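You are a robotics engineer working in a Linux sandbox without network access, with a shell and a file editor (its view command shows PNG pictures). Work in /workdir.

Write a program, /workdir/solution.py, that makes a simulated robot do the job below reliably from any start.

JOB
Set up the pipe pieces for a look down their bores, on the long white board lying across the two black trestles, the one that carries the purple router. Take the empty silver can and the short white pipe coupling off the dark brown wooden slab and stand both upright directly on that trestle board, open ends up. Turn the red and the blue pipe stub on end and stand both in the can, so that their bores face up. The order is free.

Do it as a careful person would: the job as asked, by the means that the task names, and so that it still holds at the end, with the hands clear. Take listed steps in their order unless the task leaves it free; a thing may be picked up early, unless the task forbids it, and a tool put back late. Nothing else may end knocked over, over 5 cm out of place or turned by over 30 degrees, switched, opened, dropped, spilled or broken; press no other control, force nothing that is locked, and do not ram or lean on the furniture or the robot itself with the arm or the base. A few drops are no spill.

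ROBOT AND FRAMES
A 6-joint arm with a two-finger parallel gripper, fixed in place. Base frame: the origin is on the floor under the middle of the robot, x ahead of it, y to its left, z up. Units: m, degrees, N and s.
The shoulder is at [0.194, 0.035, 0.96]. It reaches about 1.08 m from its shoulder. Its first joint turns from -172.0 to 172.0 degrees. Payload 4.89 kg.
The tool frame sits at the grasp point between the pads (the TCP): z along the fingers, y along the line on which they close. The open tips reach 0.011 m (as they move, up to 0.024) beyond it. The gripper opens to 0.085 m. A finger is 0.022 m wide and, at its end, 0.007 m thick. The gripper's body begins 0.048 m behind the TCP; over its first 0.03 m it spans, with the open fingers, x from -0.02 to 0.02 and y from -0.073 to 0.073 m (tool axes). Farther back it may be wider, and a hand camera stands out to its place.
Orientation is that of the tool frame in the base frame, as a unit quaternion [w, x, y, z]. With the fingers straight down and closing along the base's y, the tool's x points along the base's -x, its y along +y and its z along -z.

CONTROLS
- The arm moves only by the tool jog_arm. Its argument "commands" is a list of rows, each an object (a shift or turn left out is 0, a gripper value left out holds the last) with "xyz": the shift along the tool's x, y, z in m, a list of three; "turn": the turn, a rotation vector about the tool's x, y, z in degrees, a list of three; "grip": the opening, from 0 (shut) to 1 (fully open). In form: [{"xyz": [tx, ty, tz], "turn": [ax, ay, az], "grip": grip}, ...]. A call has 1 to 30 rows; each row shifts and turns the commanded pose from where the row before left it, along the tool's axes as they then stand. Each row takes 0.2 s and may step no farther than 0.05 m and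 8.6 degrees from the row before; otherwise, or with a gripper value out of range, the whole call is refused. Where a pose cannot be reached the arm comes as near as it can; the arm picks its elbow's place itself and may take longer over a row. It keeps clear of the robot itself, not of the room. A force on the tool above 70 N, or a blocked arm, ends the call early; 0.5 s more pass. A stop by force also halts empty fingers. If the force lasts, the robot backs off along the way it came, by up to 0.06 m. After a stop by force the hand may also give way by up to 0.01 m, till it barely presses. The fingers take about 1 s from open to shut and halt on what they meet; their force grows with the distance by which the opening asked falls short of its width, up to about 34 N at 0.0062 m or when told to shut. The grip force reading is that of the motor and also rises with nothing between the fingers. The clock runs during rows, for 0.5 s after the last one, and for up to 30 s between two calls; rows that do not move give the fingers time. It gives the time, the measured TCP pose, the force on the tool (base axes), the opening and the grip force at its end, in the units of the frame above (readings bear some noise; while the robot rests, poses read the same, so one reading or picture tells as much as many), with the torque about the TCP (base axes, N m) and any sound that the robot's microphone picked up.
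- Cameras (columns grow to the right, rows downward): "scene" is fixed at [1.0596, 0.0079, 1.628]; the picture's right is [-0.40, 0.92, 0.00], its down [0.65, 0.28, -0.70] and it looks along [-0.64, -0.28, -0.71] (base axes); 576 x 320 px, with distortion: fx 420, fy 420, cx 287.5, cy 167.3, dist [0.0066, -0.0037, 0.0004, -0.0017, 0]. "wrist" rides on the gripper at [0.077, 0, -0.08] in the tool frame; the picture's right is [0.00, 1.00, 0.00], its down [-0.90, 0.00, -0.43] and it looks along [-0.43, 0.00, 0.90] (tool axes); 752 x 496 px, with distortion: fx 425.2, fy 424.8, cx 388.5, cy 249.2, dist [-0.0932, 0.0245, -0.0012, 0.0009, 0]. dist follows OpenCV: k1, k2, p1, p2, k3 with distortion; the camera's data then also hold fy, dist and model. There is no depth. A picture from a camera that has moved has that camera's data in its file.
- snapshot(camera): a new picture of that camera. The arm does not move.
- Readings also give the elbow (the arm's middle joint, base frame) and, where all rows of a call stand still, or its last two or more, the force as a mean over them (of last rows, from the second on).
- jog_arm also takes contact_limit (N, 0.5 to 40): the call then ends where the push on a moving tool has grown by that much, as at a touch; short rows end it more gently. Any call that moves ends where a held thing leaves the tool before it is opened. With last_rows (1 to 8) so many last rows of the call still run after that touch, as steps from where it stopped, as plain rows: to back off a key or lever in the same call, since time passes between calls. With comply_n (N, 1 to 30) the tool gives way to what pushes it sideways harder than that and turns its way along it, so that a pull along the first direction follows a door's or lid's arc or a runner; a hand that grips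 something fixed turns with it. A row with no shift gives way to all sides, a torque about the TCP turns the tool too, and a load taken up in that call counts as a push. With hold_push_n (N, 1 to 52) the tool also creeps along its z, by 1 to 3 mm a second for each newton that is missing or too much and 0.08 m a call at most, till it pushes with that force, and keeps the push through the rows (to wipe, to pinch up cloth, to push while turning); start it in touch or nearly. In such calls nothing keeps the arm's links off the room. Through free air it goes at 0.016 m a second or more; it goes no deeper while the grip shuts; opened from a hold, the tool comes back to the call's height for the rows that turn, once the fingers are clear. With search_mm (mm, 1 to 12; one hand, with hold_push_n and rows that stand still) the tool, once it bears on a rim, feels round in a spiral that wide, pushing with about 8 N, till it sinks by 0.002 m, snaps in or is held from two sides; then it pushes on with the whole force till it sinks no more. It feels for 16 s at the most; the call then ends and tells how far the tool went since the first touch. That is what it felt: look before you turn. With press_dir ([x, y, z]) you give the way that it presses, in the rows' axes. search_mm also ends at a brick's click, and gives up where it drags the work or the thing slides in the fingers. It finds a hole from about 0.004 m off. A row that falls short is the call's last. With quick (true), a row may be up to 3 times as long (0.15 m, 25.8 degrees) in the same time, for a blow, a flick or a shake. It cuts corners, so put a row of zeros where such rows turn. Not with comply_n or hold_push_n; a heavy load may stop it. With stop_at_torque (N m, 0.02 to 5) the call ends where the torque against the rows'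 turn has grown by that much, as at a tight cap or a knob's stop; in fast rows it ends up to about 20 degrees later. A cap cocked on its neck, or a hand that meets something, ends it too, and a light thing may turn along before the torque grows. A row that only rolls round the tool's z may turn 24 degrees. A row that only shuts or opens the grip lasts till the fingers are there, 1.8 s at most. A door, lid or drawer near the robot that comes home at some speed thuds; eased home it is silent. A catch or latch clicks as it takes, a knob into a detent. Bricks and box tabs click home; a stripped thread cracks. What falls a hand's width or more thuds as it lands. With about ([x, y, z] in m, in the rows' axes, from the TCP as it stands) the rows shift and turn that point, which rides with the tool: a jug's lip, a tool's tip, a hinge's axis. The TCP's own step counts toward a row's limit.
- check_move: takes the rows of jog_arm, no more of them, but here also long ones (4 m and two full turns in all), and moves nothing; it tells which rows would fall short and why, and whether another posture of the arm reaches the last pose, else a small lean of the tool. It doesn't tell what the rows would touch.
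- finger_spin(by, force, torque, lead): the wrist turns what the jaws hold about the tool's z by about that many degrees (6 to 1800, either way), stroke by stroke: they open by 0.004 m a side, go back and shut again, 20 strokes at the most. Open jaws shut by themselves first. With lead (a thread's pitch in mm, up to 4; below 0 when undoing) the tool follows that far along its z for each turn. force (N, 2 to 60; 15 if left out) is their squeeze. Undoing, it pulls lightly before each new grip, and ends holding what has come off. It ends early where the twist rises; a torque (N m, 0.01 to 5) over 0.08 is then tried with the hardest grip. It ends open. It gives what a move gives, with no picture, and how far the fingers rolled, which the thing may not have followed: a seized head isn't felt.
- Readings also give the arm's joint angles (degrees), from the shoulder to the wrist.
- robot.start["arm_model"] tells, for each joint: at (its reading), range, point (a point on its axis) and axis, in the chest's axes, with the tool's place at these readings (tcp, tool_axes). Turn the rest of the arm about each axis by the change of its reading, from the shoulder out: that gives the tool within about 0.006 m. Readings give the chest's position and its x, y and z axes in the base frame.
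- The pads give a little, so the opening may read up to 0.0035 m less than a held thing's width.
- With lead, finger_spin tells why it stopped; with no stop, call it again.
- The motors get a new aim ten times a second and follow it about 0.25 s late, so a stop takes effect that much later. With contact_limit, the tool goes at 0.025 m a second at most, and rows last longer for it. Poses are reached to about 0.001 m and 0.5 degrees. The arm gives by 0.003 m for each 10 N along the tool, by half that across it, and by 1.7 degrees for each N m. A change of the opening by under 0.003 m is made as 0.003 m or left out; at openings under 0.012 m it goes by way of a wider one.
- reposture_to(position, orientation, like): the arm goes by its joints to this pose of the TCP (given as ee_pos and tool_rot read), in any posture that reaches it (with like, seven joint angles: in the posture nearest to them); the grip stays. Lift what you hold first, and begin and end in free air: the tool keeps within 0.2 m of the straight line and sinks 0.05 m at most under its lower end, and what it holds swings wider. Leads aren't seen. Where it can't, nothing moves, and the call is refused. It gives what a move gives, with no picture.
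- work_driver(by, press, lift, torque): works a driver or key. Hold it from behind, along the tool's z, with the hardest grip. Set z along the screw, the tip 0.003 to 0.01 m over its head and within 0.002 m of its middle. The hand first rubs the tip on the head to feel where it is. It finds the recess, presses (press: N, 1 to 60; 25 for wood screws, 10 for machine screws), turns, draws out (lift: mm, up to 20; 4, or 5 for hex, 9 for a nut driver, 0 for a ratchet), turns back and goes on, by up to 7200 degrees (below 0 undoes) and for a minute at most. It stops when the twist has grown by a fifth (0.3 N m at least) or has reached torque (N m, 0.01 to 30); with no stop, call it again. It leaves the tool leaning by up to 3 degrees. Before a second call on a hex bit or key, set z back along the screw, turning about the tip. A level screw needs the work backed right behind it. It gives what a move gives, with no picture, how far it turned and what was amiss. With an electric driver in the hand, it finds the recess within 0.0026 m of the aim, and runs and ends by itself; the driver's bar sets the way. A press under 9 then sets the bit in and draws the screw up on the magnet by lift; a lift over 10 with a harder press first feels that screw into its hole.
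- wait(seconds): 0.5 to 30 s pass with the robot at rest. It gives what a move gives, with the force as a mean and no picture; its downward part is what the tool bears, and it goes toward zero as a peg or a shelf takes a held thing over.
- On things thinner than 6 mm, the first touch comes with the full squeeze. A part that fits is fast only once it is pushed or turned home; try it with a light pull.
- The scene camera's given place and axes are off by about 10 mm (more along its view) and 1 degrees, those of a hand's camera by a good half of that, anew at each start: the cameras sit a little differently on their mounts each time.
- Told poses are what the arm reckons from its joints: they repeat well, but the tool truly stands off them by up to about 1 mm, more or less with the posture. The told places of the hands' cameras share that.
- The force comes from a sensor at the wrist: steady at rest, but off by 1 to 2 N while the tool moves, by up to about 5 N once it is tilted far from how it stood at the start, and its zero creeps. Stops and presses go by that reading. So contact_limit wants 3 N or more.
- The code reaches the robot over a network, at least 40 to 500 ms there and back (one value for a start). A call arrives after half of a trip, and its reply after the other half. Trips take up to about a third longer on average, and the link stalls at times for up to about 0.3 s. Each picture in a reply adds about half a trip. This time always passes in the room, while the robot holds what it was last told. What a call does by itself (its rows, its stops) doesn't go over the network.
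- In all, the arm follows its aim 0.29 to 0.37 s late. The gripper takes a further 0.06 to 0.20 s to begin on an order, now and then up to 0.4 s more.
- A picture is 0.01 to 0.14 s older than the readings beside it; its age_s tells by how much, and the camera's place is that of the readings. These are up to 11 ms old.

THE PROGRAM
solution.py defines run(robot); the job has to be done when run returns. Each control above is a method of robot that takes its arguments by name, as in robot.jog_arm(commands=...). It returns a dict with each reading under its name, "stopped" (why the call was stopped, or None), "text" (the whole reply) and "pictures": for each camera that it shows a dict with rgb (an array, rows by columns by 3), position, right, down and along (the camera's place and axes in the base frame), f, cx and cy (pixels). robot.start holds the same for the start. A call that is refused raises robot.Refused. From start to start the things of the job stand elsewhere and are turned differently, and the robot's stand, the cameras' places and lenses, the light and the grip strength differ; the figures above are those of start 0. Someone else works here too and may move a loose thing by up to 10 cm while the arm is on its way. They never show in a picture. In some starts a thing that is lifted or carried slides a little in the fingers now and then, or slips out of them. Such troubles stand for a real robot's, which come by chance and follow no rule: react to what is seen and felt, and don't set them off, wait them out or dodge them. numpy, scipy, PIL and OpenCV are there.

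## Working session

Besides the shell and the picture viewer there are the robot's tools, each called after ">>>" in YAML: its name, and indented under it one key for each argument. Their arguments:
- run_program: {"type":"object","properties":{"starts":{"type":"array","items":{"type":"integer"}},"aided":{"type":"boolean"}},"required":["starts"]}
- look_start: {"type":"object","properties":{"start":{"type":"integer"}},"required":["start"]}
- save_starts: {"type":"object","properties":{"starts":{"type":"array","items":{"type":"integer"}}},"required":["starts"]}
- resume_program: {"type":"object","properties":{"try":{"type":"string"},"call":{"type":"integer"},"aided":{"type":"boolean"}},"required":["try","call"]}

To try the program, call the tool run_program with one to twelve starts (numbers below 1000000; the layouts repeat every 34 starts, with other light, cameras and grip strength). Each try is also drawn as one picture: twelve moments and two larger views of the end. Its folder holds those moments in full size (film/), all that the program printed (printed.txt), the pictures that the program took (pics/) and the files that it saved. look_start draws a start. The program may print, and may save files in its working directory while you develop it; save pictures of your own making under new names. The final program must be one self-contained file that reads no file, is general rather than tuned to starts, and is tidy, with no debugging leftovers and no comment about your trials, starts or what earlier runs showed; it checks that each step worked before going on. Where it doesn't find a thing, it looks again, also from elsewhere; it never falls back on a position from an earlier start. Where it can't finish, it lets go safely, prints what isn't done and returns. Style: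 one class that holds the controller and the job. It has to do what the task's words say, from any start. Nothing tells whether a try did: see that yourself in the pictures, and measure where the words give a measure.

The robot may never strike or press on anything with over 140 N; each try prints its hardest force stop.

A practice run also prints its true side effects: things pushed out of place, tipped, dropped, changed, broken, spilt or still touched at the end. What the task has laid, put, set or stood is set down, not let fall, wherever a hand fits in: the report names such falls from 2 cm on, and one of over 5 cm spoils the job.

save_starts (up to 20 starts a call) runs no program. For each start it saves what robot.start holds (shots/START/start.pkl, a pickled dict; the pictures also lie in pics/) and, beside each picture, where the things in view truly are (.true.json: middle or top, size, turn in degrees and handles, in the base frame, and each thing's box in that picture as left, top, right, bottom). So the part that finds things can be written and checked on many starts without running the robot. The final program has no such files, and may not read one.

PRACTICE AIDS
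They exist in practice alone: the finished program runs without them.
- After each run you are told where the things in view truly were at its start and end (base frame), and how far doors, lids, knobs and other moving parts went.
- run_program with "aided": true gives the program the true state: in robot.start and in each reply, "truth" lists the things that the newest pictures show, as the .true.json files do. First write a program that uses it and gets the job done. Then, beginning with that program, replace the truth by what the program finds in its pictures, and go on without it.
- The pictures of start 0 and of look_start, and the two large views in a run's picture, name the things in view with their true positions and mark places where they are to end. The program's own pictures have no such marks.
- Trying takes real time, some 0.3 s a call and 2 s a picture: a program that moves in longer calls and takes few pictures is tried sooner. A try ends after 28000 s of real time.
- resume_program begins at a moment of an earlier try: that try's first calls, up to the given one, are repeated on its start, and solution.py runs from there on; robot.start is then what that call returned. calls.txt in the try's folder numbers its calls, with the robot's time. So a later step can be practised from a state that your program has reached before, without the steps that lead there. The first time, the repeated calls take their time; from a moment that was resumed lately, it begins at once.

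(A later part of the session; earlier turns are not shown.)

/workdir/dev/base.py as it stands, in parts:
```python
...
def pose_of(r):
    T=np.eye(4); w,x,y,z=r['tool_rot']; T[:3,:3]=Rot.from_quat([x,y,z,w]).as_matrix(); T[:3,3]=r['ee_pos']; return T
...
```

```bash
cd /workdir; cat > dev/events.py <<'E'
import sys,pickle,numpy as np
sys.path.insert(0,'dev')
from base import pose_of
for d in sys.argv[1:]:
    L=pickle.load(open(d+'/log.pkl','rb')); prev={}; print('==',d)
    for i,e in enumerate(L):
        T=pose_of(e['r']); out=[]
        for n,t in e['truth'].items():
            if n not in e['seen']: continue
            c=np.array(t['centre']); loc=T[:3,:3].T@(c-T[:3,3])
            if n in prev and np.linalg.norm(c-prev[n][0])>0.003 and np.linalg.norm(loc-prev[n][1])>0.002 and not(e['tag'].startswith(n) and e['tag'].split()[-1] in('placed','left') ) :
                out.append(f"{n[:8]} moved {np.round(1000*(c-prev[n][0]))} inhand {np.round(1000*(loc-prev[n][1]))} tilt {t.get('tilt')}")
            prev[n]=(c,loc)
        if out: print(i,e['tag'],e['r']['time'],e['r']['width'],out)
E
python3 dev/events.py runs/005_start0 runs/006_start*; grep -E "jog|grip |touch" runs/006_start16/printed.txt | sed 's/the force on the tool changed by as much as was asked.*tool got/FORCE/' | cut -c1-220 | sed -n 10,50p
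```

```text
== runs/005_start0
43 blue pipe stub released 231.8 0.0244 ['blue pip moved [ 1. -3.  0.] inhand [-1. -3.  0.] tilt 85']
== runs/006_start1
20 drain coupling lifted 83.5 0.0531 ['drain co moved [ 0.  0. 10.] inhand [-0.  0.  2.] tilt 1']
29 red pipe stub far 145.6 0.0852 ['red pipe moved [ -5. -35. -49.] inhand [-33. -34. 270.] tilt 0']
34 red pipe stub over can 182.7 0.0159 ['red pipe moved [-15. 404. 162.] inhand [-3.  0.  2.] tilt 88']
45 blue pipe stub over can 254.1 0.0159 ['blue pip moved [ 52. 579. 162.] inhand [-3.  1.  2.] tilt 89']
== runs/006_start12
43 blue pipe stub released 211.4 0.0244 ['blue pip moved [-1.  5.  0.] inhand [ 4.  0. -3.] tilt 90']
== runs/006_start13
13 stir stick can carried 60.4 0.0768 ['stir sti moved [-57. 147.  -2.] inhand [-1. -0.  2.] tilt 0']
17 drain coupling near 79.3 0.085 ['drain co moved [-24.  17.   0.] inhand [  28.   20. -169.] tilt 0']
43 blue pipe stub released 224.8 0.0238 ['blue pip moved [-4. -3.  0.] inhand [ 4.  0. -3.] tilt 90']
== runs/006_start16
13 stir stick can carried 63.7 0.0654 ['stir sti moved [-53. 150. -41.] inhand [-3.  3. 42.] tilt 0']
17 drain coupling near 101.4 0.0407 ['drain co moved [ 3. -2.  1.] inhand [   8.   -2. -104.] tilt 0']
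21 drain coupling carried 114.3 0.0 ['stir sti moved [-45.  28.   3.] inhand [-10.  -5.  -0.] tilt 12', 'drain co moved [-28.  20.   5.] inhand [-22.  -9.  -1.] tilt 12']
22 drain coupling placed 127.4 0.0407 ['stir sti moved [ 0.  2. 44.] inhand [ 1.  4. 13.] tilt 8']
25 red pipe stub near 145.0 0.0407 ['stir sti moved [  23.  -17. -125.] inhand [ 4. -0.  0.] tilt 1']
27 red pipe stub gripped 153.0 0.0 ['stir sti moved [-4. -7. -1.] inhand [ 0. -8.  4.] tilt 8']
28 red pipe stub lifted 155.4 0.0 ['stir sti moved [-59. -74. -36.] inhand [  8. -94.  86.] tilt 90', 'blue pip moved [ 83. -84.   0.] inhand [-115.  -21.   53.] tilt 89', 'copper e moved [ 9. -8.  0.] inhand [-11.  -1.  50.] tilt 4']
29 red pipe stub far 181.8 0.0847 ['stir sti moved [ -53.  532. -810.] inhand [334. 390. 880.] tilt 91']
== runs/006_start17
32 red pipe stub released 164.2 0.0248 ['red pipe moved [3. 1. 0.] inhand [-2.  1.  2.] tilt 83']
40 blue pipe stub far 226.6 0.0851 ['blue pip moved [100. 170. -49.] inhand [ 16. 193. 270.] tilt 0']
== runs/006_start20
17 drain coupling near 81.4 0.0851 ['drain co moved [13. 50.  0.] inhand [ -11.   49. -168.] tilt 0']
40 blue pipe stub over can 219.8 0.0159 ['blue pip moved [ 18. 419. 163.] inhand [ 1.  2. -0.] tilt 86']
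43 blue pipe stub released 230.2 0.0244 ['blue pip moved [-4. -1.  0.] inhand [ 3. -1. -3.] tilt 90']
== runs/006_start23
43 blue pipe stub released 219.8 0.0245 ['blue pip moved [-6. -3.  0.] inhand [ 5. -2. -4.] tilt 91']
== runs/006_start29
13 stir stick can carried 60.3 0.081 ['stir sti moved [-42. 131. -17.] inhand [-5. -7. 16.] tilt 7']
32 red pipe stub released 160.6 0.0244 ['red pipe moved [-7.  1.  0.] inhand [ 5.  0. -5.] tilt 91']
40 blue pipe stub far 220.9 0.0851 ['blue pip moved [-90.  41. -50.] inhand [103. -17. 245.] tilt 0']
45 blue pipe stub over can 259.0 0.0155 ['blue pip moved [-34. 392. 163.] inhand [-2.  1.  2.] tilt 88']
48 blue pipe stub released 267.0 0.0244 ['red pipe moved [6. 1. 0.] inhand [-4.  2.  3.] tilt 90', 'blue pip moved [-158.   12. -135.] inhand [209.  -4.  -3.] tilt 22']
== runs/006_start8
17 drain coupling near 93.5 0.085 ['drain co moved [-42.  42.   0.] inhand [  44.   47. -167.] tilt 0']
32 red pipe stub released 189.4 0.025 ['red pipe moved [2. 3. 0.] inhand [-2.  3.  1.] tilt 83']
40 blue pipe stub far 257.3 0.085 ['blue pip moved [ 26.  38. -49.] inhand [-23.  46. 269.] tilt 0']
48 blue pipe stub released 313.1 0.025 ['blue pip moved [-6.  0.  0.] inhand [ 4.  1. -4.] tilt 91']
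== runs/006_start9
17 drain coupling near 78.0 0.0853 ['drain co moved [17. 59.  0.] inhand [ -18.   58. -169.] tilt 0']
29 red pipe stub far 154.2 0.0853 ['red pipe moved [  1. 166. -38.] inhand [ 87. 124. 261.] tilt 13']
36 red pipe stub in can 201.3 0.0155 ['stir sti moved [3. 0. 1.] inhand [ -96.   -1. -109.] tilt 2']
37 red pipe stub released 202.8 0.0244 ['red pipe moved [ 3.  0. -3.] inhand [ 1. -1.  4.] tilt 78']
45 blue pipe stub far 261.8 0.0853 ['blue pip moved [-72. -20. -49.] inhand [ 32. -51. 270.] tilt 0']
52 blue pipe stub in can 308.0 0.0155 ['red pipe moved [-6.  1.  0.] inhand [ -82.    3. -105.] tilt 87']
53 blue pipe stub released 309.5 0.0244 ['red pipe moved [-18.  -1.   0.] inhand [ 14.   1. -12.] tilt 101', 'blue pip moved [-20.  -1.  -4.] inhand [ 18.   1. -10.] tilt 100']
  grip 0.085 0.0847 0.0 [0.0, 0.1, 0.2] None
  jog 10 None err [ 1.   0.8 -0.1] F [0.0, -0.2, -0.5] w 0.0847 0.0 t 41.6
  jog 15 None err [-0.6 -0.1 -0.1] F [-0.5, 0.4, -0.1] w 0.0847 0.0 t 45.5
  jog 12 None err [ 0.1 -0.4  0.4] F [0.3, 0.5, 0.0] w 0.0847 0.0 t 49.2
  jog 1 None err [ 0.1 -0.4  0.2] F [-0.1, 0.1, 0.1] w 0.0847 0.1 t 50.7
  jog 15 None err [ 0.2 -0.1 -0.1] F [-0.2, 0.1, 0.2] w 0.0847 0.0 t 54.9
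  grip 0 0.0783 34.8 [0.3, -0.1, 0.3] None
  jog 3 None err [-0.7  0.  -1. ] F [-0.6, 0.8, -3.8] w 0.0783 34.7 t 59.1
  jog 9 stopped in row 9: the held thing left the tool; the commanded pose is now the measured one err [ 0.  -0.2  0.5] F [0.0, 0.4, -0.3] w 0.0654 2.1 t 63.7
  jog 7 stopped in row 1: the held thing left the tool; the commanded pose is now the measured one err [ 0.  -0.3 34.5] F [0.0, -0.1, -0.2] w 0.0 24.8 t 64.6
  jog 30 None err [ 0.1  0.1 -0.1] F [0.1, 0.3, 0.0] w 0.0 27.9 t 71.5
  jog 21 stopped in row 21: FORCE err [0.7 0.3 0.6] F [-0.1, 0.5, 0.3] w 0.0 27.8 t 76.8
touch z -0.007400000000000073
  grip 0.085 0.0407 0.1 [-3.0, 4.2, 20.5] None
  jog 7 None err [ -0.5   0.5 -10.1] F [0.2, 0.4, -3.8] w 0.0407 0.0 t 87.2
  jog 6 None err [ 0.   0.1 -0.2] F [0.0, 0.1, -3.4] w 0.0407 0.1 t 90.3
  jog 8 None err [ 0.7 -0.9 -0. ] F [-0.4, 0.7, -3.4] w 0.0407 0.0 t 93.5
  jog 11 None err [-0.3 -0.2 -0.5] F [0.1, 0.4, -3.0] w 0.0407 0.0 t 97.7
  jog 13 stopped in row 13: the force on the tool passed its limit at 98 N (the readings are from after the stop); the commanded pose is now the measured one err [ 1.4 -0.8 64.7] F [-1.3, 2.4, 5.3] w 0.0407 0.1 t 101.4
  jog 4 stopped in row 4: the force on the tool passed its limit at 104 N (the readings are from after the stop); the commanded pose is now the measured one err [ 0.6 -0.3 63.8] F [-1.6, 2.1, 5.2] w 0.0407 0.1 t 103.4
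  jog 28 stopped in row 2: FORCE err [  0.3   0.  111.8] F [0.5, 0.1, 0.8] w 0.0407 0.3 t 105.0
  grip 0 0.0 25.7 [0.1, 0.2, -0.3] None
  jog 20 stopped in row 12: the force on the tool passed its limit at 80 N (the readings are from after the stop); the commanded pose is now the measured one err [ 2.  -0.8 86.7] F [-1.7, 1.6, 5.5] w 0.0 24.9 t 110.5
  jog 14 stopped in row 8: the force on the tool passed its limit at 77 N (the readings are from after the stop); the commanded pose is now the measured one err [ 99.9 -70.   88.5] F [-0.3, 0.9, 5.9] w 0.0 25.4 t 114.3
  jog 30 stopped in row 3: FORCE err [ 84.5 -59.6 105.1] F [0.0, 0.0, 3.1] w 0.0 24.2 t 116.0
  jog 30 stopped in row 3: FORCE err [ 16.2 -11.7  22.6] F [-0.1, 0.0, 0.6] w 0.0 26.0 t 117.4
touch z 0.13060000000000005
  grip 0.085 0.0072 0.1 [-0.6, 0.3, 12.3] None
  jog 7 None err [-0.1 -0.7 -7. ] F [-0.5, 0.0, -3.6] w 0.0407 0.0 t 127.4
  jog 6 None err [ 0.3 -0.1  0. ] F [-0.5, 0.5, -3.5] w 0.0407 0.0 t 130.6
  jog 7 None err [ 0.5  0.3 -0.5] F [-0.1, 0.7, -3.6] w 0.0407 0.0 t 134.1
  grip 0.085 0.0407 0.0 [0.4, -0.4, -3.9] None
  jog 6 None err [-0.7  0.   0.1] F [0.2, 0.6, -3.1] w 0.0407 0.0 t 139.8
  grip 0.04 0.0407 0.1 [0.3, 0.8, -3.5] None
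  jog 4 None err [ 0.2 -0.1 -0. ] F [0.0, 0.0, -3.1] w 0.0407 0.0 t 143.0
  jog 5 stopped in row 5: the force on the tool passed its limit at 84 N (the readings are from after the stop); the commanded pose is now the measured one err [ 5.9 -4.9 45.8] F [-1.6, 0.9, 5.0] w 0.0407 0.1 t 145.0
  jog 2 stopped in row 2: the force on the tool passed its limit at 86 N (the readings are from after the stop); the commanded pose is now the measured one err [ 7.1 -5.4 45.8] F [-2.1, 1.3, 4.8] w 0.0407 0.1 t 146.7
  jog 24 stopped in row 2: FORCE err [ 7.4 -5.6 91.9] F [0.2, 0.6, 0.7] w 0.0407 0.0 t 148.3
  jog 30 stopped in row 3: FORCE err [ 2.1 -1.5 29.7] F [-0.3, 0.2, 0.4] w 0.0407 0.0 t 149.7
touch z 0.09587504693368543
  jog 1 None err [-0.1 -0.1 -1.2] F [-0.1, 0.4, -3.7] w 0.0407 0.0 t 150.9
```

View /workdir/runs/006_start16/film.png

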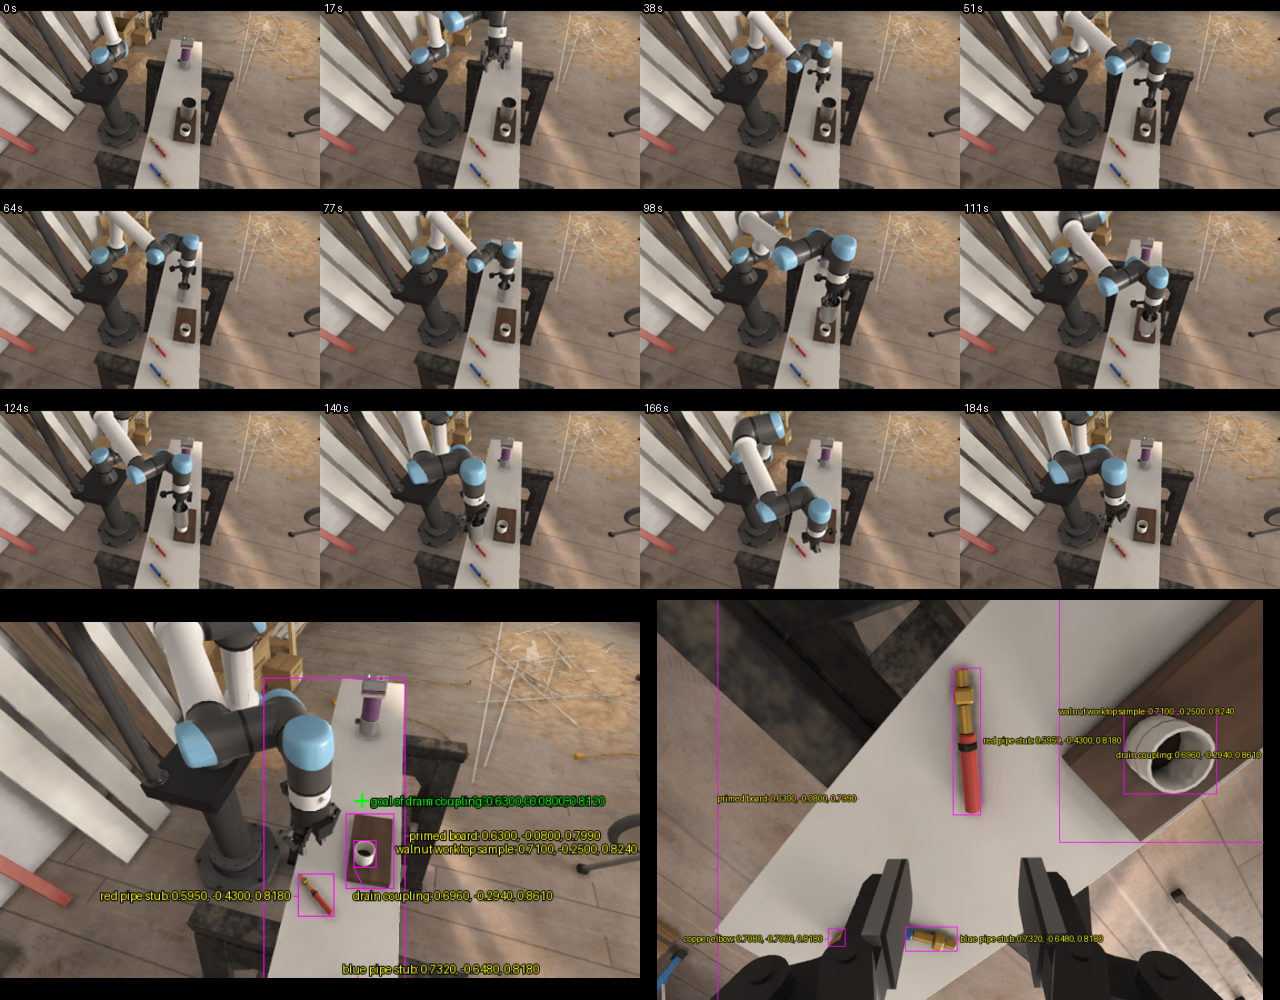

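```bash
cd /workdir; cat > dev/data.py <<'E'
import pickle,glob,numpy as np,cv2,sys
sys.path.insert(0,'/workdir/dev')
from base import pose_of
RUNS=['runs/005_start0']+sorted(glob.glob('/workdir/runs/006_start*'))
def load(d): return pickle.load(open((d if d[0]=='/' else '/workdir/'+d)+'/log.pkl','rb'))
E
python3 -c "
import sys;sys.path.insert(0,'dev')
from data import *
ims=[]
for d in RUNS[:6]:
    L=load(d); e=[e for e in L if e['tag']=='fingers'][0]; p=e['pic']
    T=pose_of(e['r']); R=T[:3,:3]
    print(d[-8:],p['f'],p['fy'],p['cx'],p['cy'],p['dist'],np.round(R.T@(p['position']-T[:3,3]),4),np.round(R.T@p['along'],4),e['r']['width'])
    ims.append((255*(p['rgb'][290:496,60:720]/255.)**0.7).astype('uint8'))
im=np.vstack([np.hstack(ims[i:i+2]) for i in (0,2,4)])
im=cv2.resize(im,None,fx=1.5,fy=1.5,interpolation=cv2.INTER_CUBIC)
L=load(RUNS[0]); a=L[25]['pic']['rgb'][90:440,320:450]; a=cv2.resize(np.rot90(a).copy(),None,fx=5.6,fy=3,interpolation=cv2.INTER_CUBIC)
b=np.zeros((a.shape[0],im.shape[1],3),'uint8'); b[:,:a.shape[1]]=a
cv2.imwrite('dev/v.png',np.vstack([im,b])[:,:,::-1])
"
```

```text
5_start0 425.2 424.8 388.5 249.2 [-0.0932  0.0245 -0.0012  0.0009  0.    ] [ 0.0771 -0.0004 -0.0801] [-4.318e-01  3.000e-04  9.020e-01] 0.0851
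6_start1 425.2 424.8 388.5 249.2 [-0.0932  0.0245 -0.0012  0.0009  0.    ] [ 0.0775 -0.0001 -0.0804] [-0.4299 -0.001   0.9029] 0.0852
_start12 425.2 424.8 388.5 249.2 [-0.0932  0.0245 -0.0012  0.0009  0.    ] [ 0.0768  0.0002 -0.0802] [-0.43   -0.      0.9029] 0.0852
_start13 425.2 424.8 388.5 249.2 [-0.0932  0.0245 -0.0012  0.0009  0.    ] [ 0.0774  0.0005 -0.0799] [-0.4303  0.0023  0.9027] 0.085
_start16 425.2 424.8 388.5 249.2 [-0.0932  0.0245 -0.0012  0.0009  0.    ] [ 0.0764 -0.0003 -0.0804] [-0.4314  0.0029  0.9022] 0.0851
_start17 425.2 424.8 388.5 249.2 [-0.0932  0.0245 -0.0012  0.0009  0.    ] [ 0.0771  0.0006 -0.0796] [-4.308e-01  4.000e-04  9.024e-01] 0.0851
```

View /workdir/dev/v.png

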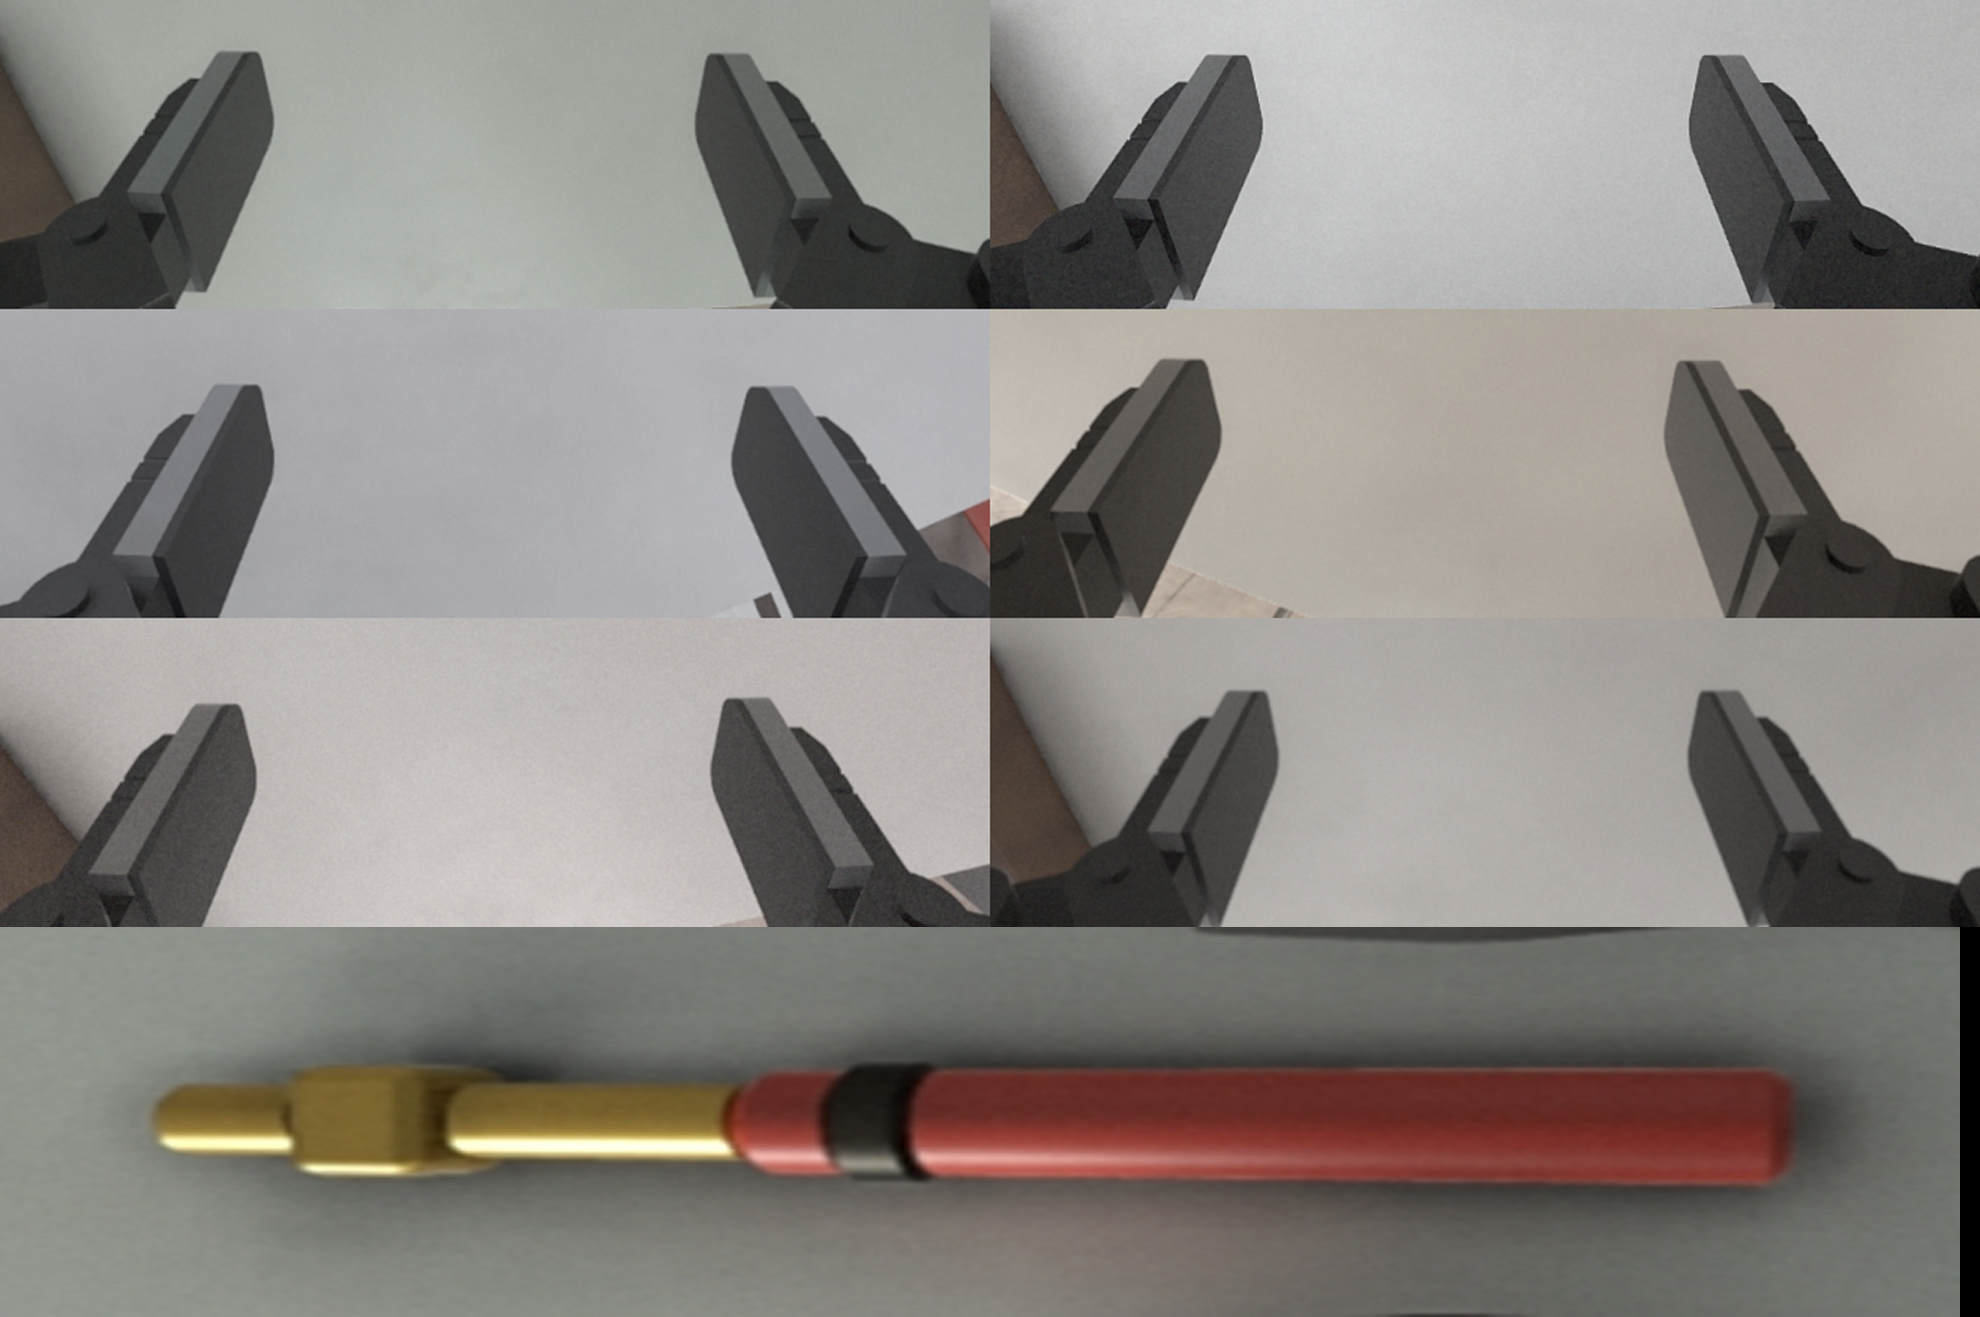

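```bash
cd /workdir; cat > dev/ba.py <<'E'
from data import *
from scipy.spatial.transform import Rotation as Rot
from scipy.optimize import least_squares
import itertools
def K(p): return np.array([[p['f'],0,p['cx']],[0,p['fy'],p['cy']],[0,0,1]])
def cam(p,m):
    R=np.c_[p['right'],p['down'],p['along']]; return R@Rot.from_rotvec(m[3:]).as_matrix(), p['position']+R@m[:3]
def feats(p):
    g=cv2.cvtColor(p['rgb'],cv2.COLOR_RGB2GRAY); g=cv2.createCLAHE(3,(4,4)).apply(cv2.GaussianBlur(g,(0,0),0.7))
    mask=np.full(g.shape,255,'uint8'); mask[290:,:300]=0; mask[290:,470:]=0
    k,d=cv2.SIFT_create(1500,contrastThreshold=0.015).detectAndCompute(g,mask)
    xy=cv2.undistortPoints(np.array([x.pt for x in k]).reshape(-1,1,2),K(p),p['dist']).reshape(-1,2)
    return np.c_[xy,np.ones(len(xy))],d
def samp(pa,pb,xa,xb,m):
    Ra,ta=cam(pa,m);Rb,tb=cam(pb,m); a=xa@Ra.T;b=xb@Rb.T;t=tb-ta
    la=np.cross(t,b)@Ra; lb=np.cross(a,t)@Rb
    return 425*np.einsum('ij,ij->i',xa,la)/np.sqrt((la[:,:2]**2).sum(1)+(lb[:,:2]**2).sum(1))
def solve(P):
    F=[feats(p) for p in P]; M=[]
    for i,j in itertools.combinations(range(len(P)),2):
        if np.linalg.norm(P[i]['position']-P[j]['position'])<0.04: continue
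        mm=[a for a,b in cv2.BFMatcher().knnMatch(F[i][1],F[j][1],k=2) if a.distance<0.7*b.distance]
        if len(mm)<8: continue
        xa=F[i][0][[a.queryIdx for a in mm]];xb=F[j][0][[a.trainIdx for a in mm]]
        k=np.abs(samp(P[i],P[j],xa,xb,np.zeros(6)))<20
        if k.sum()>=8: M.append((i,j,xa[k],xb[k]))
    f=lambda m:np.concatenate([samp(P[i],P[j],a,b,m) for i,j,a,b in M])
    m=np.zeros(6)
    for sc in(4,1.5,0.5): r=least_squares(f,m,loss='cauchy',f_scale=sc,x_scale=0.01); m=r.x
    return m,len(r.fun),np.median(np.abs(r.fun))
if __name__=='__main__':
    out={}
    for d in RUNS:
        L=load(d)
        rel=np.array([pose_of(e['r'])[:3,:3].T@(e['pic']['position']-e['r']['ee_pos']) for e in L if e['pic']['f']==425.2])
        if 'start16' in d: L=L[:10]
        A=[e['pic'] for e in L if e['tag']=='survey']; Bp=[e['pic'] for e in L if e['tag'].endswith(('far','check','survey','left'))]
        m1,n1,r1=solve(A); m,n,r=solve(Bp); out[d]=m
        fm=lambda m:np.round(np.r_[m[:3]*1000,np.degrees(m[3:])],2)
        print(d[-8:],fm(m),n,round(r,2),'| survey only diff',fm(m1-m),n1,'rel sd',np.round(rel.std(0)*1000,2),np.round(rel.mean(0)*1000,2))
    pickle.dump(out,open('/workdir/dev/mounts.pkl','wb'))
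E
cd dev; time python3 ba.py
```

```text
5_start0 [ 3.98  0.62 -7.74 -0.16 -0.58 -0.07] 2020 0.28 | survey only diff [-0.45  2.03 -2.2   0.01 -0.03  0.13] 164 rel sd [0.19 0.28 0.2 ] [ 77.09  -0.22 -80.23]
6_start1 [ 2.57  1.62 -7.68  0.25 -0.34  0.02] 1188 0.43 | survey only diff [-1.86 -6.29  8.95  0.02  0.02 -0.1 ] 113 rel sd [0.25 0.3  0.17] [ 77.22  -0.21 -80.39]
_start12 [-2.12 -1.39  1.48 -0.24  0.45 -0.35] 2620 0.34 | survey only diff [-0.84 -1.7   1.65  0.03  0.16 -0.19] 263 rel sd [0.25 0.3  0.2 ] [ 7.669e+01 -4.000e-02 -8.014e+01]
_start13 [ 6.7   1.33 -0.9  -0.32  0.74 -0.16] 2007 0.28 | survey only diff [ 4.12 -2.58  3.53 -0.11 -0.18  0.02] 139 rel sd [0.25 0.24 0.26] [ 77.22   0.28 -80.37]
_start16 [-0.1  -3.73  4.42  0.11  0.42  0.55] 149 0.47 | survey only diff [  4.39   5.95 -13.92  -0.14  -0.08   0.09] 84 rel sd [0.22 0.29 0.22] [ 76.6   -0.22 -80.26]
_start17 [ -0.33  -5.03 -12.15   0.17   0.26  -0.06] 1933 0.35 | survey only diff [ -6.14 -17.14  25.62  -0.09   0.03  -0.28] 148 rel sd [0.45 0.33 0.3 ] [ 76.87   0.33 -80.21]
_start20 [1.08 2.93 8.   0.56 0.31 0.39] 801 0.44 | survey only diff [-2.82 -1.97 -7.26 -0.87  0.41  0.12] 109 rel sd [0.19 0.24 0.21] [ 77.04   0.28 -80.27]
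_start23 [-2.43 -2.23 -8.22 -0.77 -0.38 -0.15] 3393 0.26 | survey only diff [  3.08  13.94 -17.11   0.08   0.21  -0.38] 256 rel sd [0.24 0.28 0.21] [ 77.06   0.26 -80.24]
_start29 [-2.67  3.12  1.73 -0.24  0.51 -0.24] 1578 0.41 | survey only diff [-0.59 -6.72 19.84  0.29  0.   -0.84] 84 rel sd [0.21 0.28 0.21] [ 77.2   -0.12 -80.22]
6_start8 [-2.91 -0.92 -2.91 -0.2  -0.17 -0.16] 1800 0.35 | survey only diff [ 0.86  1.87 -1.01  0.06  0.01 -0.06] 175 rel sd [0.24 0.33 0.25] [ 76.79  -0.28 -80.26]
6_start9 [-2.33 -1.15  6.15 -0.14  0.07 -0.1 ] 1881 0.41 | survey only diff [ 1.38  3.06 -3.99  0.06  0.04 -0.07] 185 rel sd [0.2  0.32 0.16] [ 77.15   0.2  -80.23]
real	0m28.590s
user	0m43.365s
sys	0m2.123s
```

```bash
cd /workdir; cat > dev/vis.py <<'E'
from data import *
from types import SimpleNamespace as NS
from scipy.spatial.transform import Rotation as Rot
from scipy.optimize import least_squares
from scipy.ndimage import map_coordinates, gaussian_filter1d
UP=np.array([0,0,1.])
def view(p,m=np.zeros(6)):
    K=np.array([[p['f'],0,p['cx']],[0,p['fy'],p['cy']],[0,0,1]]); R=np.c_[p['right'],p['down'],p['along']]
    rgb=cv2.undistort(p['rgb'],K,p['dist']).astype(np.float32)
    return NS(K=K,R=R@Rot.from_rotvec(m[3:]).as_matrix(),p=p['position']+R@m[:3],rgb=rgb,grey=cv2.GaussianBlur(rgb.mean(2),(0,0),0.8))
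def proj(v,P):
    c=(P-v.p)@v.R@v.K.T; return c[...,:2]/np.maximum(c[...,2:],1e-3)
def samp(img,px,cval=np.nan): return map_coordinates(img,[px[...,1],px[...,0]],order=1,cval=cval)
def edges(img,px,nrm,reach):
    t=np.arange(-reach-1,reach+1.01,0.5); g=np.gradient(samp(img,px[:,None]+nrm[:,None]*t[:,None]),axis=1)[:,1:-1]*2; t=t[1:-1]
    g=np.nan_to_num(g); g=gaussian_filter1d(g,1,axis=1); k=g[:,1:-1].argmax(1)+1; i=np.arange(len(k)); a,b,c=g[i,k-1],g[i,k],g[i,k+1]
    return t[k]+0.25*np.clip((a-c)/np.minimum(a-2*b+c,-1e-9),-1,1),b
def finger_pts(G):
    P=[];D=[];N=[]
    zt,yi,xl,xt,yo,tz,sl=G
    for s in(1,-1):
        for a,b,n,k in(((xt,.0445,zt),(xt,.0485,zt),(0,0,1),5),((.006,yi,zt+tz),(-.005,yi,zt+tz),(0,-1,0),8),((xl,yi,zt-.006),(xl,yi+sl,zt-.026),(0,-1,0),14),((xt,yo,zt-.002),(xt,yo,zt-.007),(0,1,0),5)):
            m=np.array([1,s,1]); a=np.array(a)*m;b=np.array(b)*m
            P+=list(np.linspace(a,b,k)); D+=[(b-a)/np.linalg.norm(b-a)]*k; N+=[np.array(n)*m]*k
    return np.array(P),np.array(D),np.array(N)
G0=np.array([0.011,0.0425,-0.011,0.011,0.050,0,0])
RN=np.array([[0,1,0],[-0.9026,0,-0.4305],[-0.4305,0,0.9026]]).T; PN=np.array([0.077,0,-0.0802])
def fview(v,m): return NS(K=v.K,R=RN@Rot.from_rotvec(m[3:]).as_matrix(),p=PN+RN@m[:3])
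def normals(v,P,D,N):
    px=proj(v,P); d=proj(v,P+1e-4*D)-px; n=np.c_[d[:,1],-d[:,0]]; n/=np.linalg.norm(n,axis=1)[:,None]
    return px,n*np.sign(((proj(v,P+1e-4*N)-px)*n).sum(1))[:,None]
def calib(p,G=G0,wr=1.0):
    v=view(p); P,D,N=finger_pts(G); px,n=normals(fview(v,np.zeros(6)),P,D,N)
    g=np.arange(-0.018,0.0181,0.001); S=np.stack(np.meshgrid(g,g,g),-1).reshape(-1,3); f=fview(v,np.zeros(6))
    q=proj(f,P[None]-(S@RN.T)[:,None]); L=np.log(cv2.GaussianBlur(v.grey,(0,0),1.5)+10)
    sc=np.clip(samp(L,q+3*n,0)-samp(L,q-3*n,0),-0.4,0.4).mean(1); m=np.r_[S[sc.argmax()],0,0,0]
    for reach in(6,3,2):
        px,n=normals(fview(v,m),P,D,N); t,b=edges(v.grey,px,n,reach); tg=px+n*t[:,None]
        r=least_squares(lambda m:np.r_[((proj(fview(v,m),P)-tg)*n).sum(1),wr*m[3:]/0.007*0.3],m,loss='soft_l1',f_scale=0.3,x_scale=0.01); m=r.x
    return m,tg,n,r.fun[:-3],v,sc.max()
if __name__=='__main__':
    ref=pickle.load(open('/workdir/dev/mounts.pkl','rb')); fm=lambda m:np.round(np.r_[m[:3]*1000,np.degrees(m[3:])],2)
    E={d:[e for e in load(d) if e['tag']=='fingers'][0]['pic'] for d in RUNS}
    G=G0
    for it in range(2):
        C={d:calib(E[d],G) for d in RUNS}
        ds=[d for d in RUNS if 'start16' not in d]
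        def res(x):
            P=finger_pts(x[:7])[0]; out=[]
            for i,d in enumerate(ds):
                m=x[7+6*i:13+6*i]; _,tg,n,_,v,_=C[d]
                out+=[((proj(fview(v,m),P)-tg)*n).sum(1),(m[:3]-ref[d][:3])/0.002*0.3,(m[3:]-ref[d][3:])/0.001*0.3]
            return np.r_[np.concatenate(out),(x[:7]-G0)/0.0005*0.3]
        r=least_squares(res,np.r_[G,np.concatenate([C[d][0] for d in ds])],loss='soft_l1',f_scale=0.3,x_scale=0.01); G=r.x[:7]; print('G',np.round(G*1000,2))
    for d in RUNS:
        m,tg,n,fun,v,sc=calib(E[d],G); print(d[-8:],fm(m),'diff',fm(m-ref[d]),round(np.std(fun),2),round(sc,2))
    print(np.round(fun,1))
E
cd dev; time python3 vis.py
```

```text
G [ 1.072e+01  4.302e+01 -1.080e+01  1.048e+01  5.031e+01  2.100e+00
  1.000e-02]
G [ 10.19  43.2  -11.22  10.84  49.93   3.26  -0.  ]
5_start0 [ 3.1  -0.75 -7.48 -0.14 -0.47 -0.1 ] diff [-0.89 -1.37  0.25  0.02  0.11 -0.03] 0.06 0.4
6_start1 [ 2.39 -0.5  -6.05  0.07 -0.27  0.07] diff [-0.18 -2.12  1.62 -0.18  0.07  0.05] 0.07 0.4
_start12 [-3.16 -2.95  3.1  -0.12  0.5  -0.32] diff [-1.05 -1.57  1.62  0.12  0.06  0.03] 0.36 0.37
_start13 [ 6.09  0.47 -1.13 -0.24  0.81 -0.17] diff [-0.61 -0.86 -0.23  0.08  0.07 -0.01] 0.08 0.4
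_start16 [ 1.8  -3.53  1.98  0.29  0.27  0.67] diff [ 1.9   0.2  -2.44  0.18 -0.14  0.12] 0.43 0.38
_start17 [ -0.58  -3.88 -11.87   0.59   0.26  -0.03] diff [-0.25  1.15  0.29  0.42  0.01  0.02] 0.1 0.4
_start20 [0.78 1.39 8.4  0.57 0.45 0.31] diff [-0.3  -1.53  0.4   0.01  0.13 -0.07] 0.35 0.38
_start23 [-3.22 -2.36 -8.07 -0.75 -0.32 -0.07] diff [-0.8  -0.13  0.15  0.02  0.06  0.08] 0.06 0.4
_start29 [-3.07  1.06  2.9  -0.38  0.57 -0.24] diff [-0.4  -2.06  1.17 -0.14  0.06  0.  ] 0.07 0.4
6_start8 [-3.04 -1.39 -3.33 -0.28 -0.09 -0.15] diff [-0.13 -0.47 -0.42 -0.07  0.08  0.01] 0.06 0.4
6_start9 [-2.12 -1.74  5.81 -0.25  0.06 -0.05] diff [ 0.21 -0.6  -0.34 -0.11 -0.    0.06] 0.37 0.39
[ 0.   0.  -0.  -0.  -0.1 -0.1 -0.1 -0.1  0.1 -0.   0.1  0.1  0.1 -0.1
 -0.2 -0.1  0.  -0.3 -0.1 -0.1 -0.2 -0.  -0.1 -0.  -0.1 -0.1  2.   0.
 -0.2 -0.1 -0.3 -0.   0.1 -0.  -0.1 -0.1 -0.  -0.1 -0.1 -0.   0.   0.
  0.   0.1  0.2 -0.1 -0.  -0.2 -0.2 -0.  -0.  -0.2 -0.1 -0.1 -0.1 -0.
 -0.1 -0.1  2.  -0.1 -0.1 -0.1 -0.1 -0. ]
real	0m11.865s
user	0m11.650s
sys	0m1.599s
```

```bash
cd /workdir; cat > dev/prof.py <<'E'
from vis import *
G=np.array([10.72,43.02,-10.8,10.48,50.31,2.1,0])/1000
rows=[];rows2=[]
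for d in RUNS:
    L=load(d); m=calib([e for e in L if e['tag']=='fingers'][0]['pic'],G)[0]
    if 'start16' in d: L=L[:11]
    r=[]
    for tag,n,h,R in(('stir stick can near','stir stick can',.06,.04),('stir stick can placed far','stir stick can',.06,.04),('drain coupling near','drain coupling',.0225,.028),('drain coupling placed far','drain coupling',.0225,.028)):
        es=[e for e in L if e['tag']==tag]
        if not es: r.append(np.zeros((80,240,3))); continue
        e=es[-1]; v=view(e['pic'],m); c=np.array(e['truth'][n]['centre'])+UP*h
        a=np.linspace(0,2*np.pi,240); rr=R+np.arange(-0.012,0.008,0.00025)
        P=c+rr[:,None,None]*np.stack([np.cos(a),np.sin(a),0*a],-1)[None]; px=proj(v,P).astype('float32')
        im=cv2.remap(v.rgb,px[...,0],px[...,1],cv2.INTER_LINEAR); im[48,::6]=(255,0,0); r.append(im)
    for n in('red pipe stub','blue pipe stub'):
        es=[e for e in L if e['tag']==n+' near']
        if not es: r.append(np.zeros((80,500,3))); continue
        e=es[1]; v=view(e['pic'],m); t=e['truth'][n]; y=np.radians(t['yaw']); a=np.array([np.cos(y),np.sin(y),0]); b=np.cross(UP,a)
        P=np.array(t['centre'])+np.arange(-250,250)[None,:,None]*0.0003*a+np.arange(-40,40)[:,None,None]*0.0003*b; px=proj(v,P).astype('float32')
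        im=cv2.remap(v.rgb,px[...,0],px[...,1],cv2.INTER_LINEAR)
        for k in range(-7,8): im[::8,int(250+k*10/0.3)]=(0,255,0)
        r.append(im)
    rows.append(np.hstack(r))
cv2.imwrite('v.png',np.vstack(rows)[:,:,::-1].clip(0,255).astype('uint8'))
E
cd dev; python3 prof.py
```

```text
(no output)
```

View /workdir/dev/v.png

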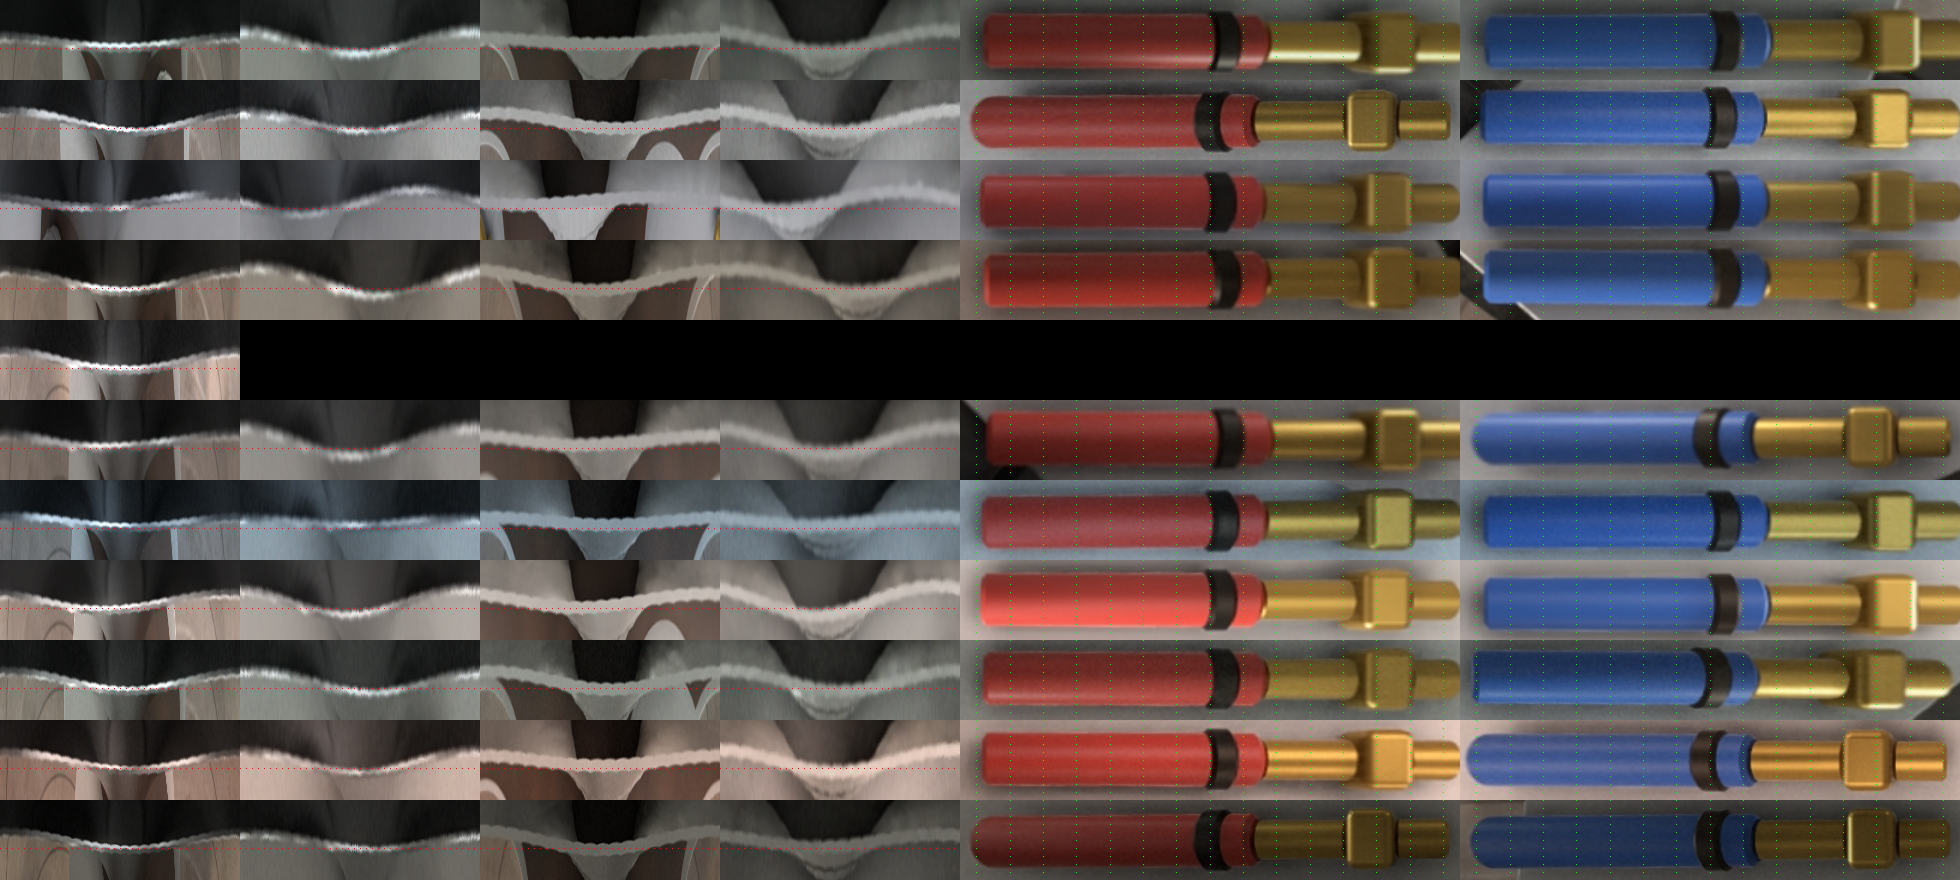

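```bash
cd /workdir; cat > dev/joint.py <<'E'
from vis import *
import vis
G=np.array([10.72,43.02,-10.8,10.48,50.31,2.1,0])/1000
ref=pickle.load(open('mounts.pkl','rb')); fm=lambda m:np.round(np.r_[m[:3]*1000,np.degrees(m[3:])],2)
a=np.linspace(0,2*np.pi,48,endpoint=False); U=np.c_[np.cos(a),np.sin(a),0*a]; TG=np.cross(UP,U)
def rim(v,c,r):
    for reach in(8,3,2):
        px,n=normals(v,c+r*U,TG,U); t,b=edges(v.grey,px,n,reach); tg=px+n*t[:,None]; k=b>1.5
        c=least_squares(lambda c:((proj(v,c+r*U)-tg)*n).sum(1)[k],c,loss='cauchy',f_scale=0.5,x_scale=0.01).x
    return c,tg,n,k
D=[]
for d in RUNS:
    L=load(d); fp=[e for e in L if e['tag']=='fingers'][0]['pic']; C=calib(fp,G); obs=[]
    if 'start16' in d: L=L[:11]
    for e in L:
        for j,(n,h,R) in enumerate((('stir stick can',.06,.0382),('drain coupling',.0225,.025))):
            if e['tag'] in[n+x for x in(' far',' near',' placed',' placed far')]:
                v=view(e['pic'],C[0]); c=np.array(e['truth'][n]['centre'])+UP*h; c[2]=0.809+2*h+0.03*(c[2]>0.82+2*h); c2,tg,nn,k=rim(v,c,R); obs.append((e['pic'],v.K,c,j,tg,nn,k))
    D.append((d,C,obs,fp))
def pv(p,K,m):
    R=np.c_[p['right'],p['down'],p['along']]; return NS(K=K,R=R@Rot.from_rotvec(m[3:]).as_matrix(),p=p['position']+R@m[:3])
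G0=np.array([0.011,0.0425,-0.011,0.011,0.050,0,0])
def res(x):
    P=finger_pts(x[:7])[0]; out=[(x[:7]-G0)/0.002*0.3]
    for i,(d,C,obs,fp) in enumerate(D):
        m=x[9+6*i:15+6*i]; out+=[((proj(fview(C[4],m),P)-C[1])*C[2]).sum(1)]
        if 'start16' not in d: out+=[(m[3:]-ref[d][3:])/0.001*0.3]
        for p,K,c,j,tg,nn,k in obs:
            w=pv(p,K,m); out+=[(((proj(w,c+x[7+j]*U)-tg)*nn).sum(1)*np.linalg.norm(c-w.p)/425/0.0005*0.3/3)[k]]
    return np.concatenate(out)
r=least_squares(res,np.r_[G,.0382,.025,np.concatenate([C[0] for _,C,_,_ in D])],loss='soft_l1',f_scale=0.3,x_scale=0.01,max_nfev=25)
print(np.round(r.x[:9]*1000,2)); G=r.x[:7]
for i,(d,C,obs,fp) in enumerate(D):
    m,tg,n,fun,v,sc=calib(fp,G); E=[]
    for p,K,c,j,*_ in obs:
        v=view(p,m); E.append(rim(v,c,r.x[7+j])[0]-c)
    E=np.array(E)*1000
    print(d[-8:],'vs joint',fm(m-r.x[9+6*i:15+6*i]),'vs feat',fm(m-ref[d])[3:],'rim mean',np.round(E.mean(0),1),'max',np.round(np.abs(E).max(0),1),round(np.std(fun),2))
E
cd dev; time python3 joint.py
```

```text
[ 1.172e+01  4.408e+01 -1.428e+01  8.300e+00  5.089e+01  3.420e+00
 -1.000e-02  3.756e+01  2.448e+01]
5_start0 vs joint [-0.39 -0.37  0.12 -0.18  0.16 -0.04] vs feat [-0.05  0.13 -0.03] rim mean [0.3 0.3 0.6] max [0.9 0.7 0.8] 0.34
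6_start1 vs joint [ 0.3  -0.28  0.14 -0.13 -0.12  0.03] vs feat [-0.25  0.07  0.06] rim mean [-0.2 -0.5  0. ] max [0.8 0.9 0.7] 0.31
_start12 vs joint [-0.73 -0.17  0.12 -0.1   0.31 -0.07] vs feat [0.04 0.09 0.02] rim mean [ 1.1 -0.1 -0.2] max [1.8 0.6 0.6] 0.53
_start13 vs joint [-0.25  0.19 -0.06  0.11  0.11 -0.01] vs feat [ 0.06  0.04 -0.  ] rim mean [-0.6  0.3 -0.2] max [0.9 0.7 1.1] 0.37
_start16 vs joint [-0.08 -0.1   0.07 -0.05  0.03 -0.01] vs feat [ 0.07 -0.13  0.12] rim mean [ 0.2 -0.  -0.9] max [0.5 0.1 1.2] 0.58
_start17 vs joint [-0.41 -0.22  0.12 -0.11  0.16 -0.03] vs feat [ 0.28 -0.01  0.02] rim mean [ 0.8  0.6 -0.8] max [1.1 1.  2. ] 0.25
_start20 vs joint [-0.27 -0.71  0.28 -0.41  0.11 -0.04] vs feat [-0.09  0.14 -0.08] rim mean [ 1. -0. -0.] max [1.8 0.4 0.4] 0.54
_start23 vs joint [-0.93 -0.08  0.1  -0.04  0.38 -0.07] vs feat [-0.03  0.08  0.08] rim mean [0.  1.1 0.1] max [0.7 1.6 0.7] 0.37
_start29 vs joint [ 0.61 -0.03  0.02 -0.01 -0.27  0.06] vs feat [-0.13  0.03  0.01] rim mean [-0.3 -0.6 -0.5] max [0.7 1.1 1.1] 0.37
6_start8 vs joint [-0.04 -0.16  0.1  -0.08  0.01 -0.01] vs feat [-0.08  0.11  0.  ] rim mean [ 0.1 -0.1 -0.1] max [0.6 0.4 0.5] 0.36
6_start9 vs joint [ 0.11 -0.38  0.17 -0.21 -0.05  0.01] vs feat [-0.22 -0.02  0.06] rim mean [ 0.3 -0.2 -0.4] max [1.  0.6 1. ] 0.54
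real	0m11.902s
user	0m12.365s
sys	0m1.262s
```

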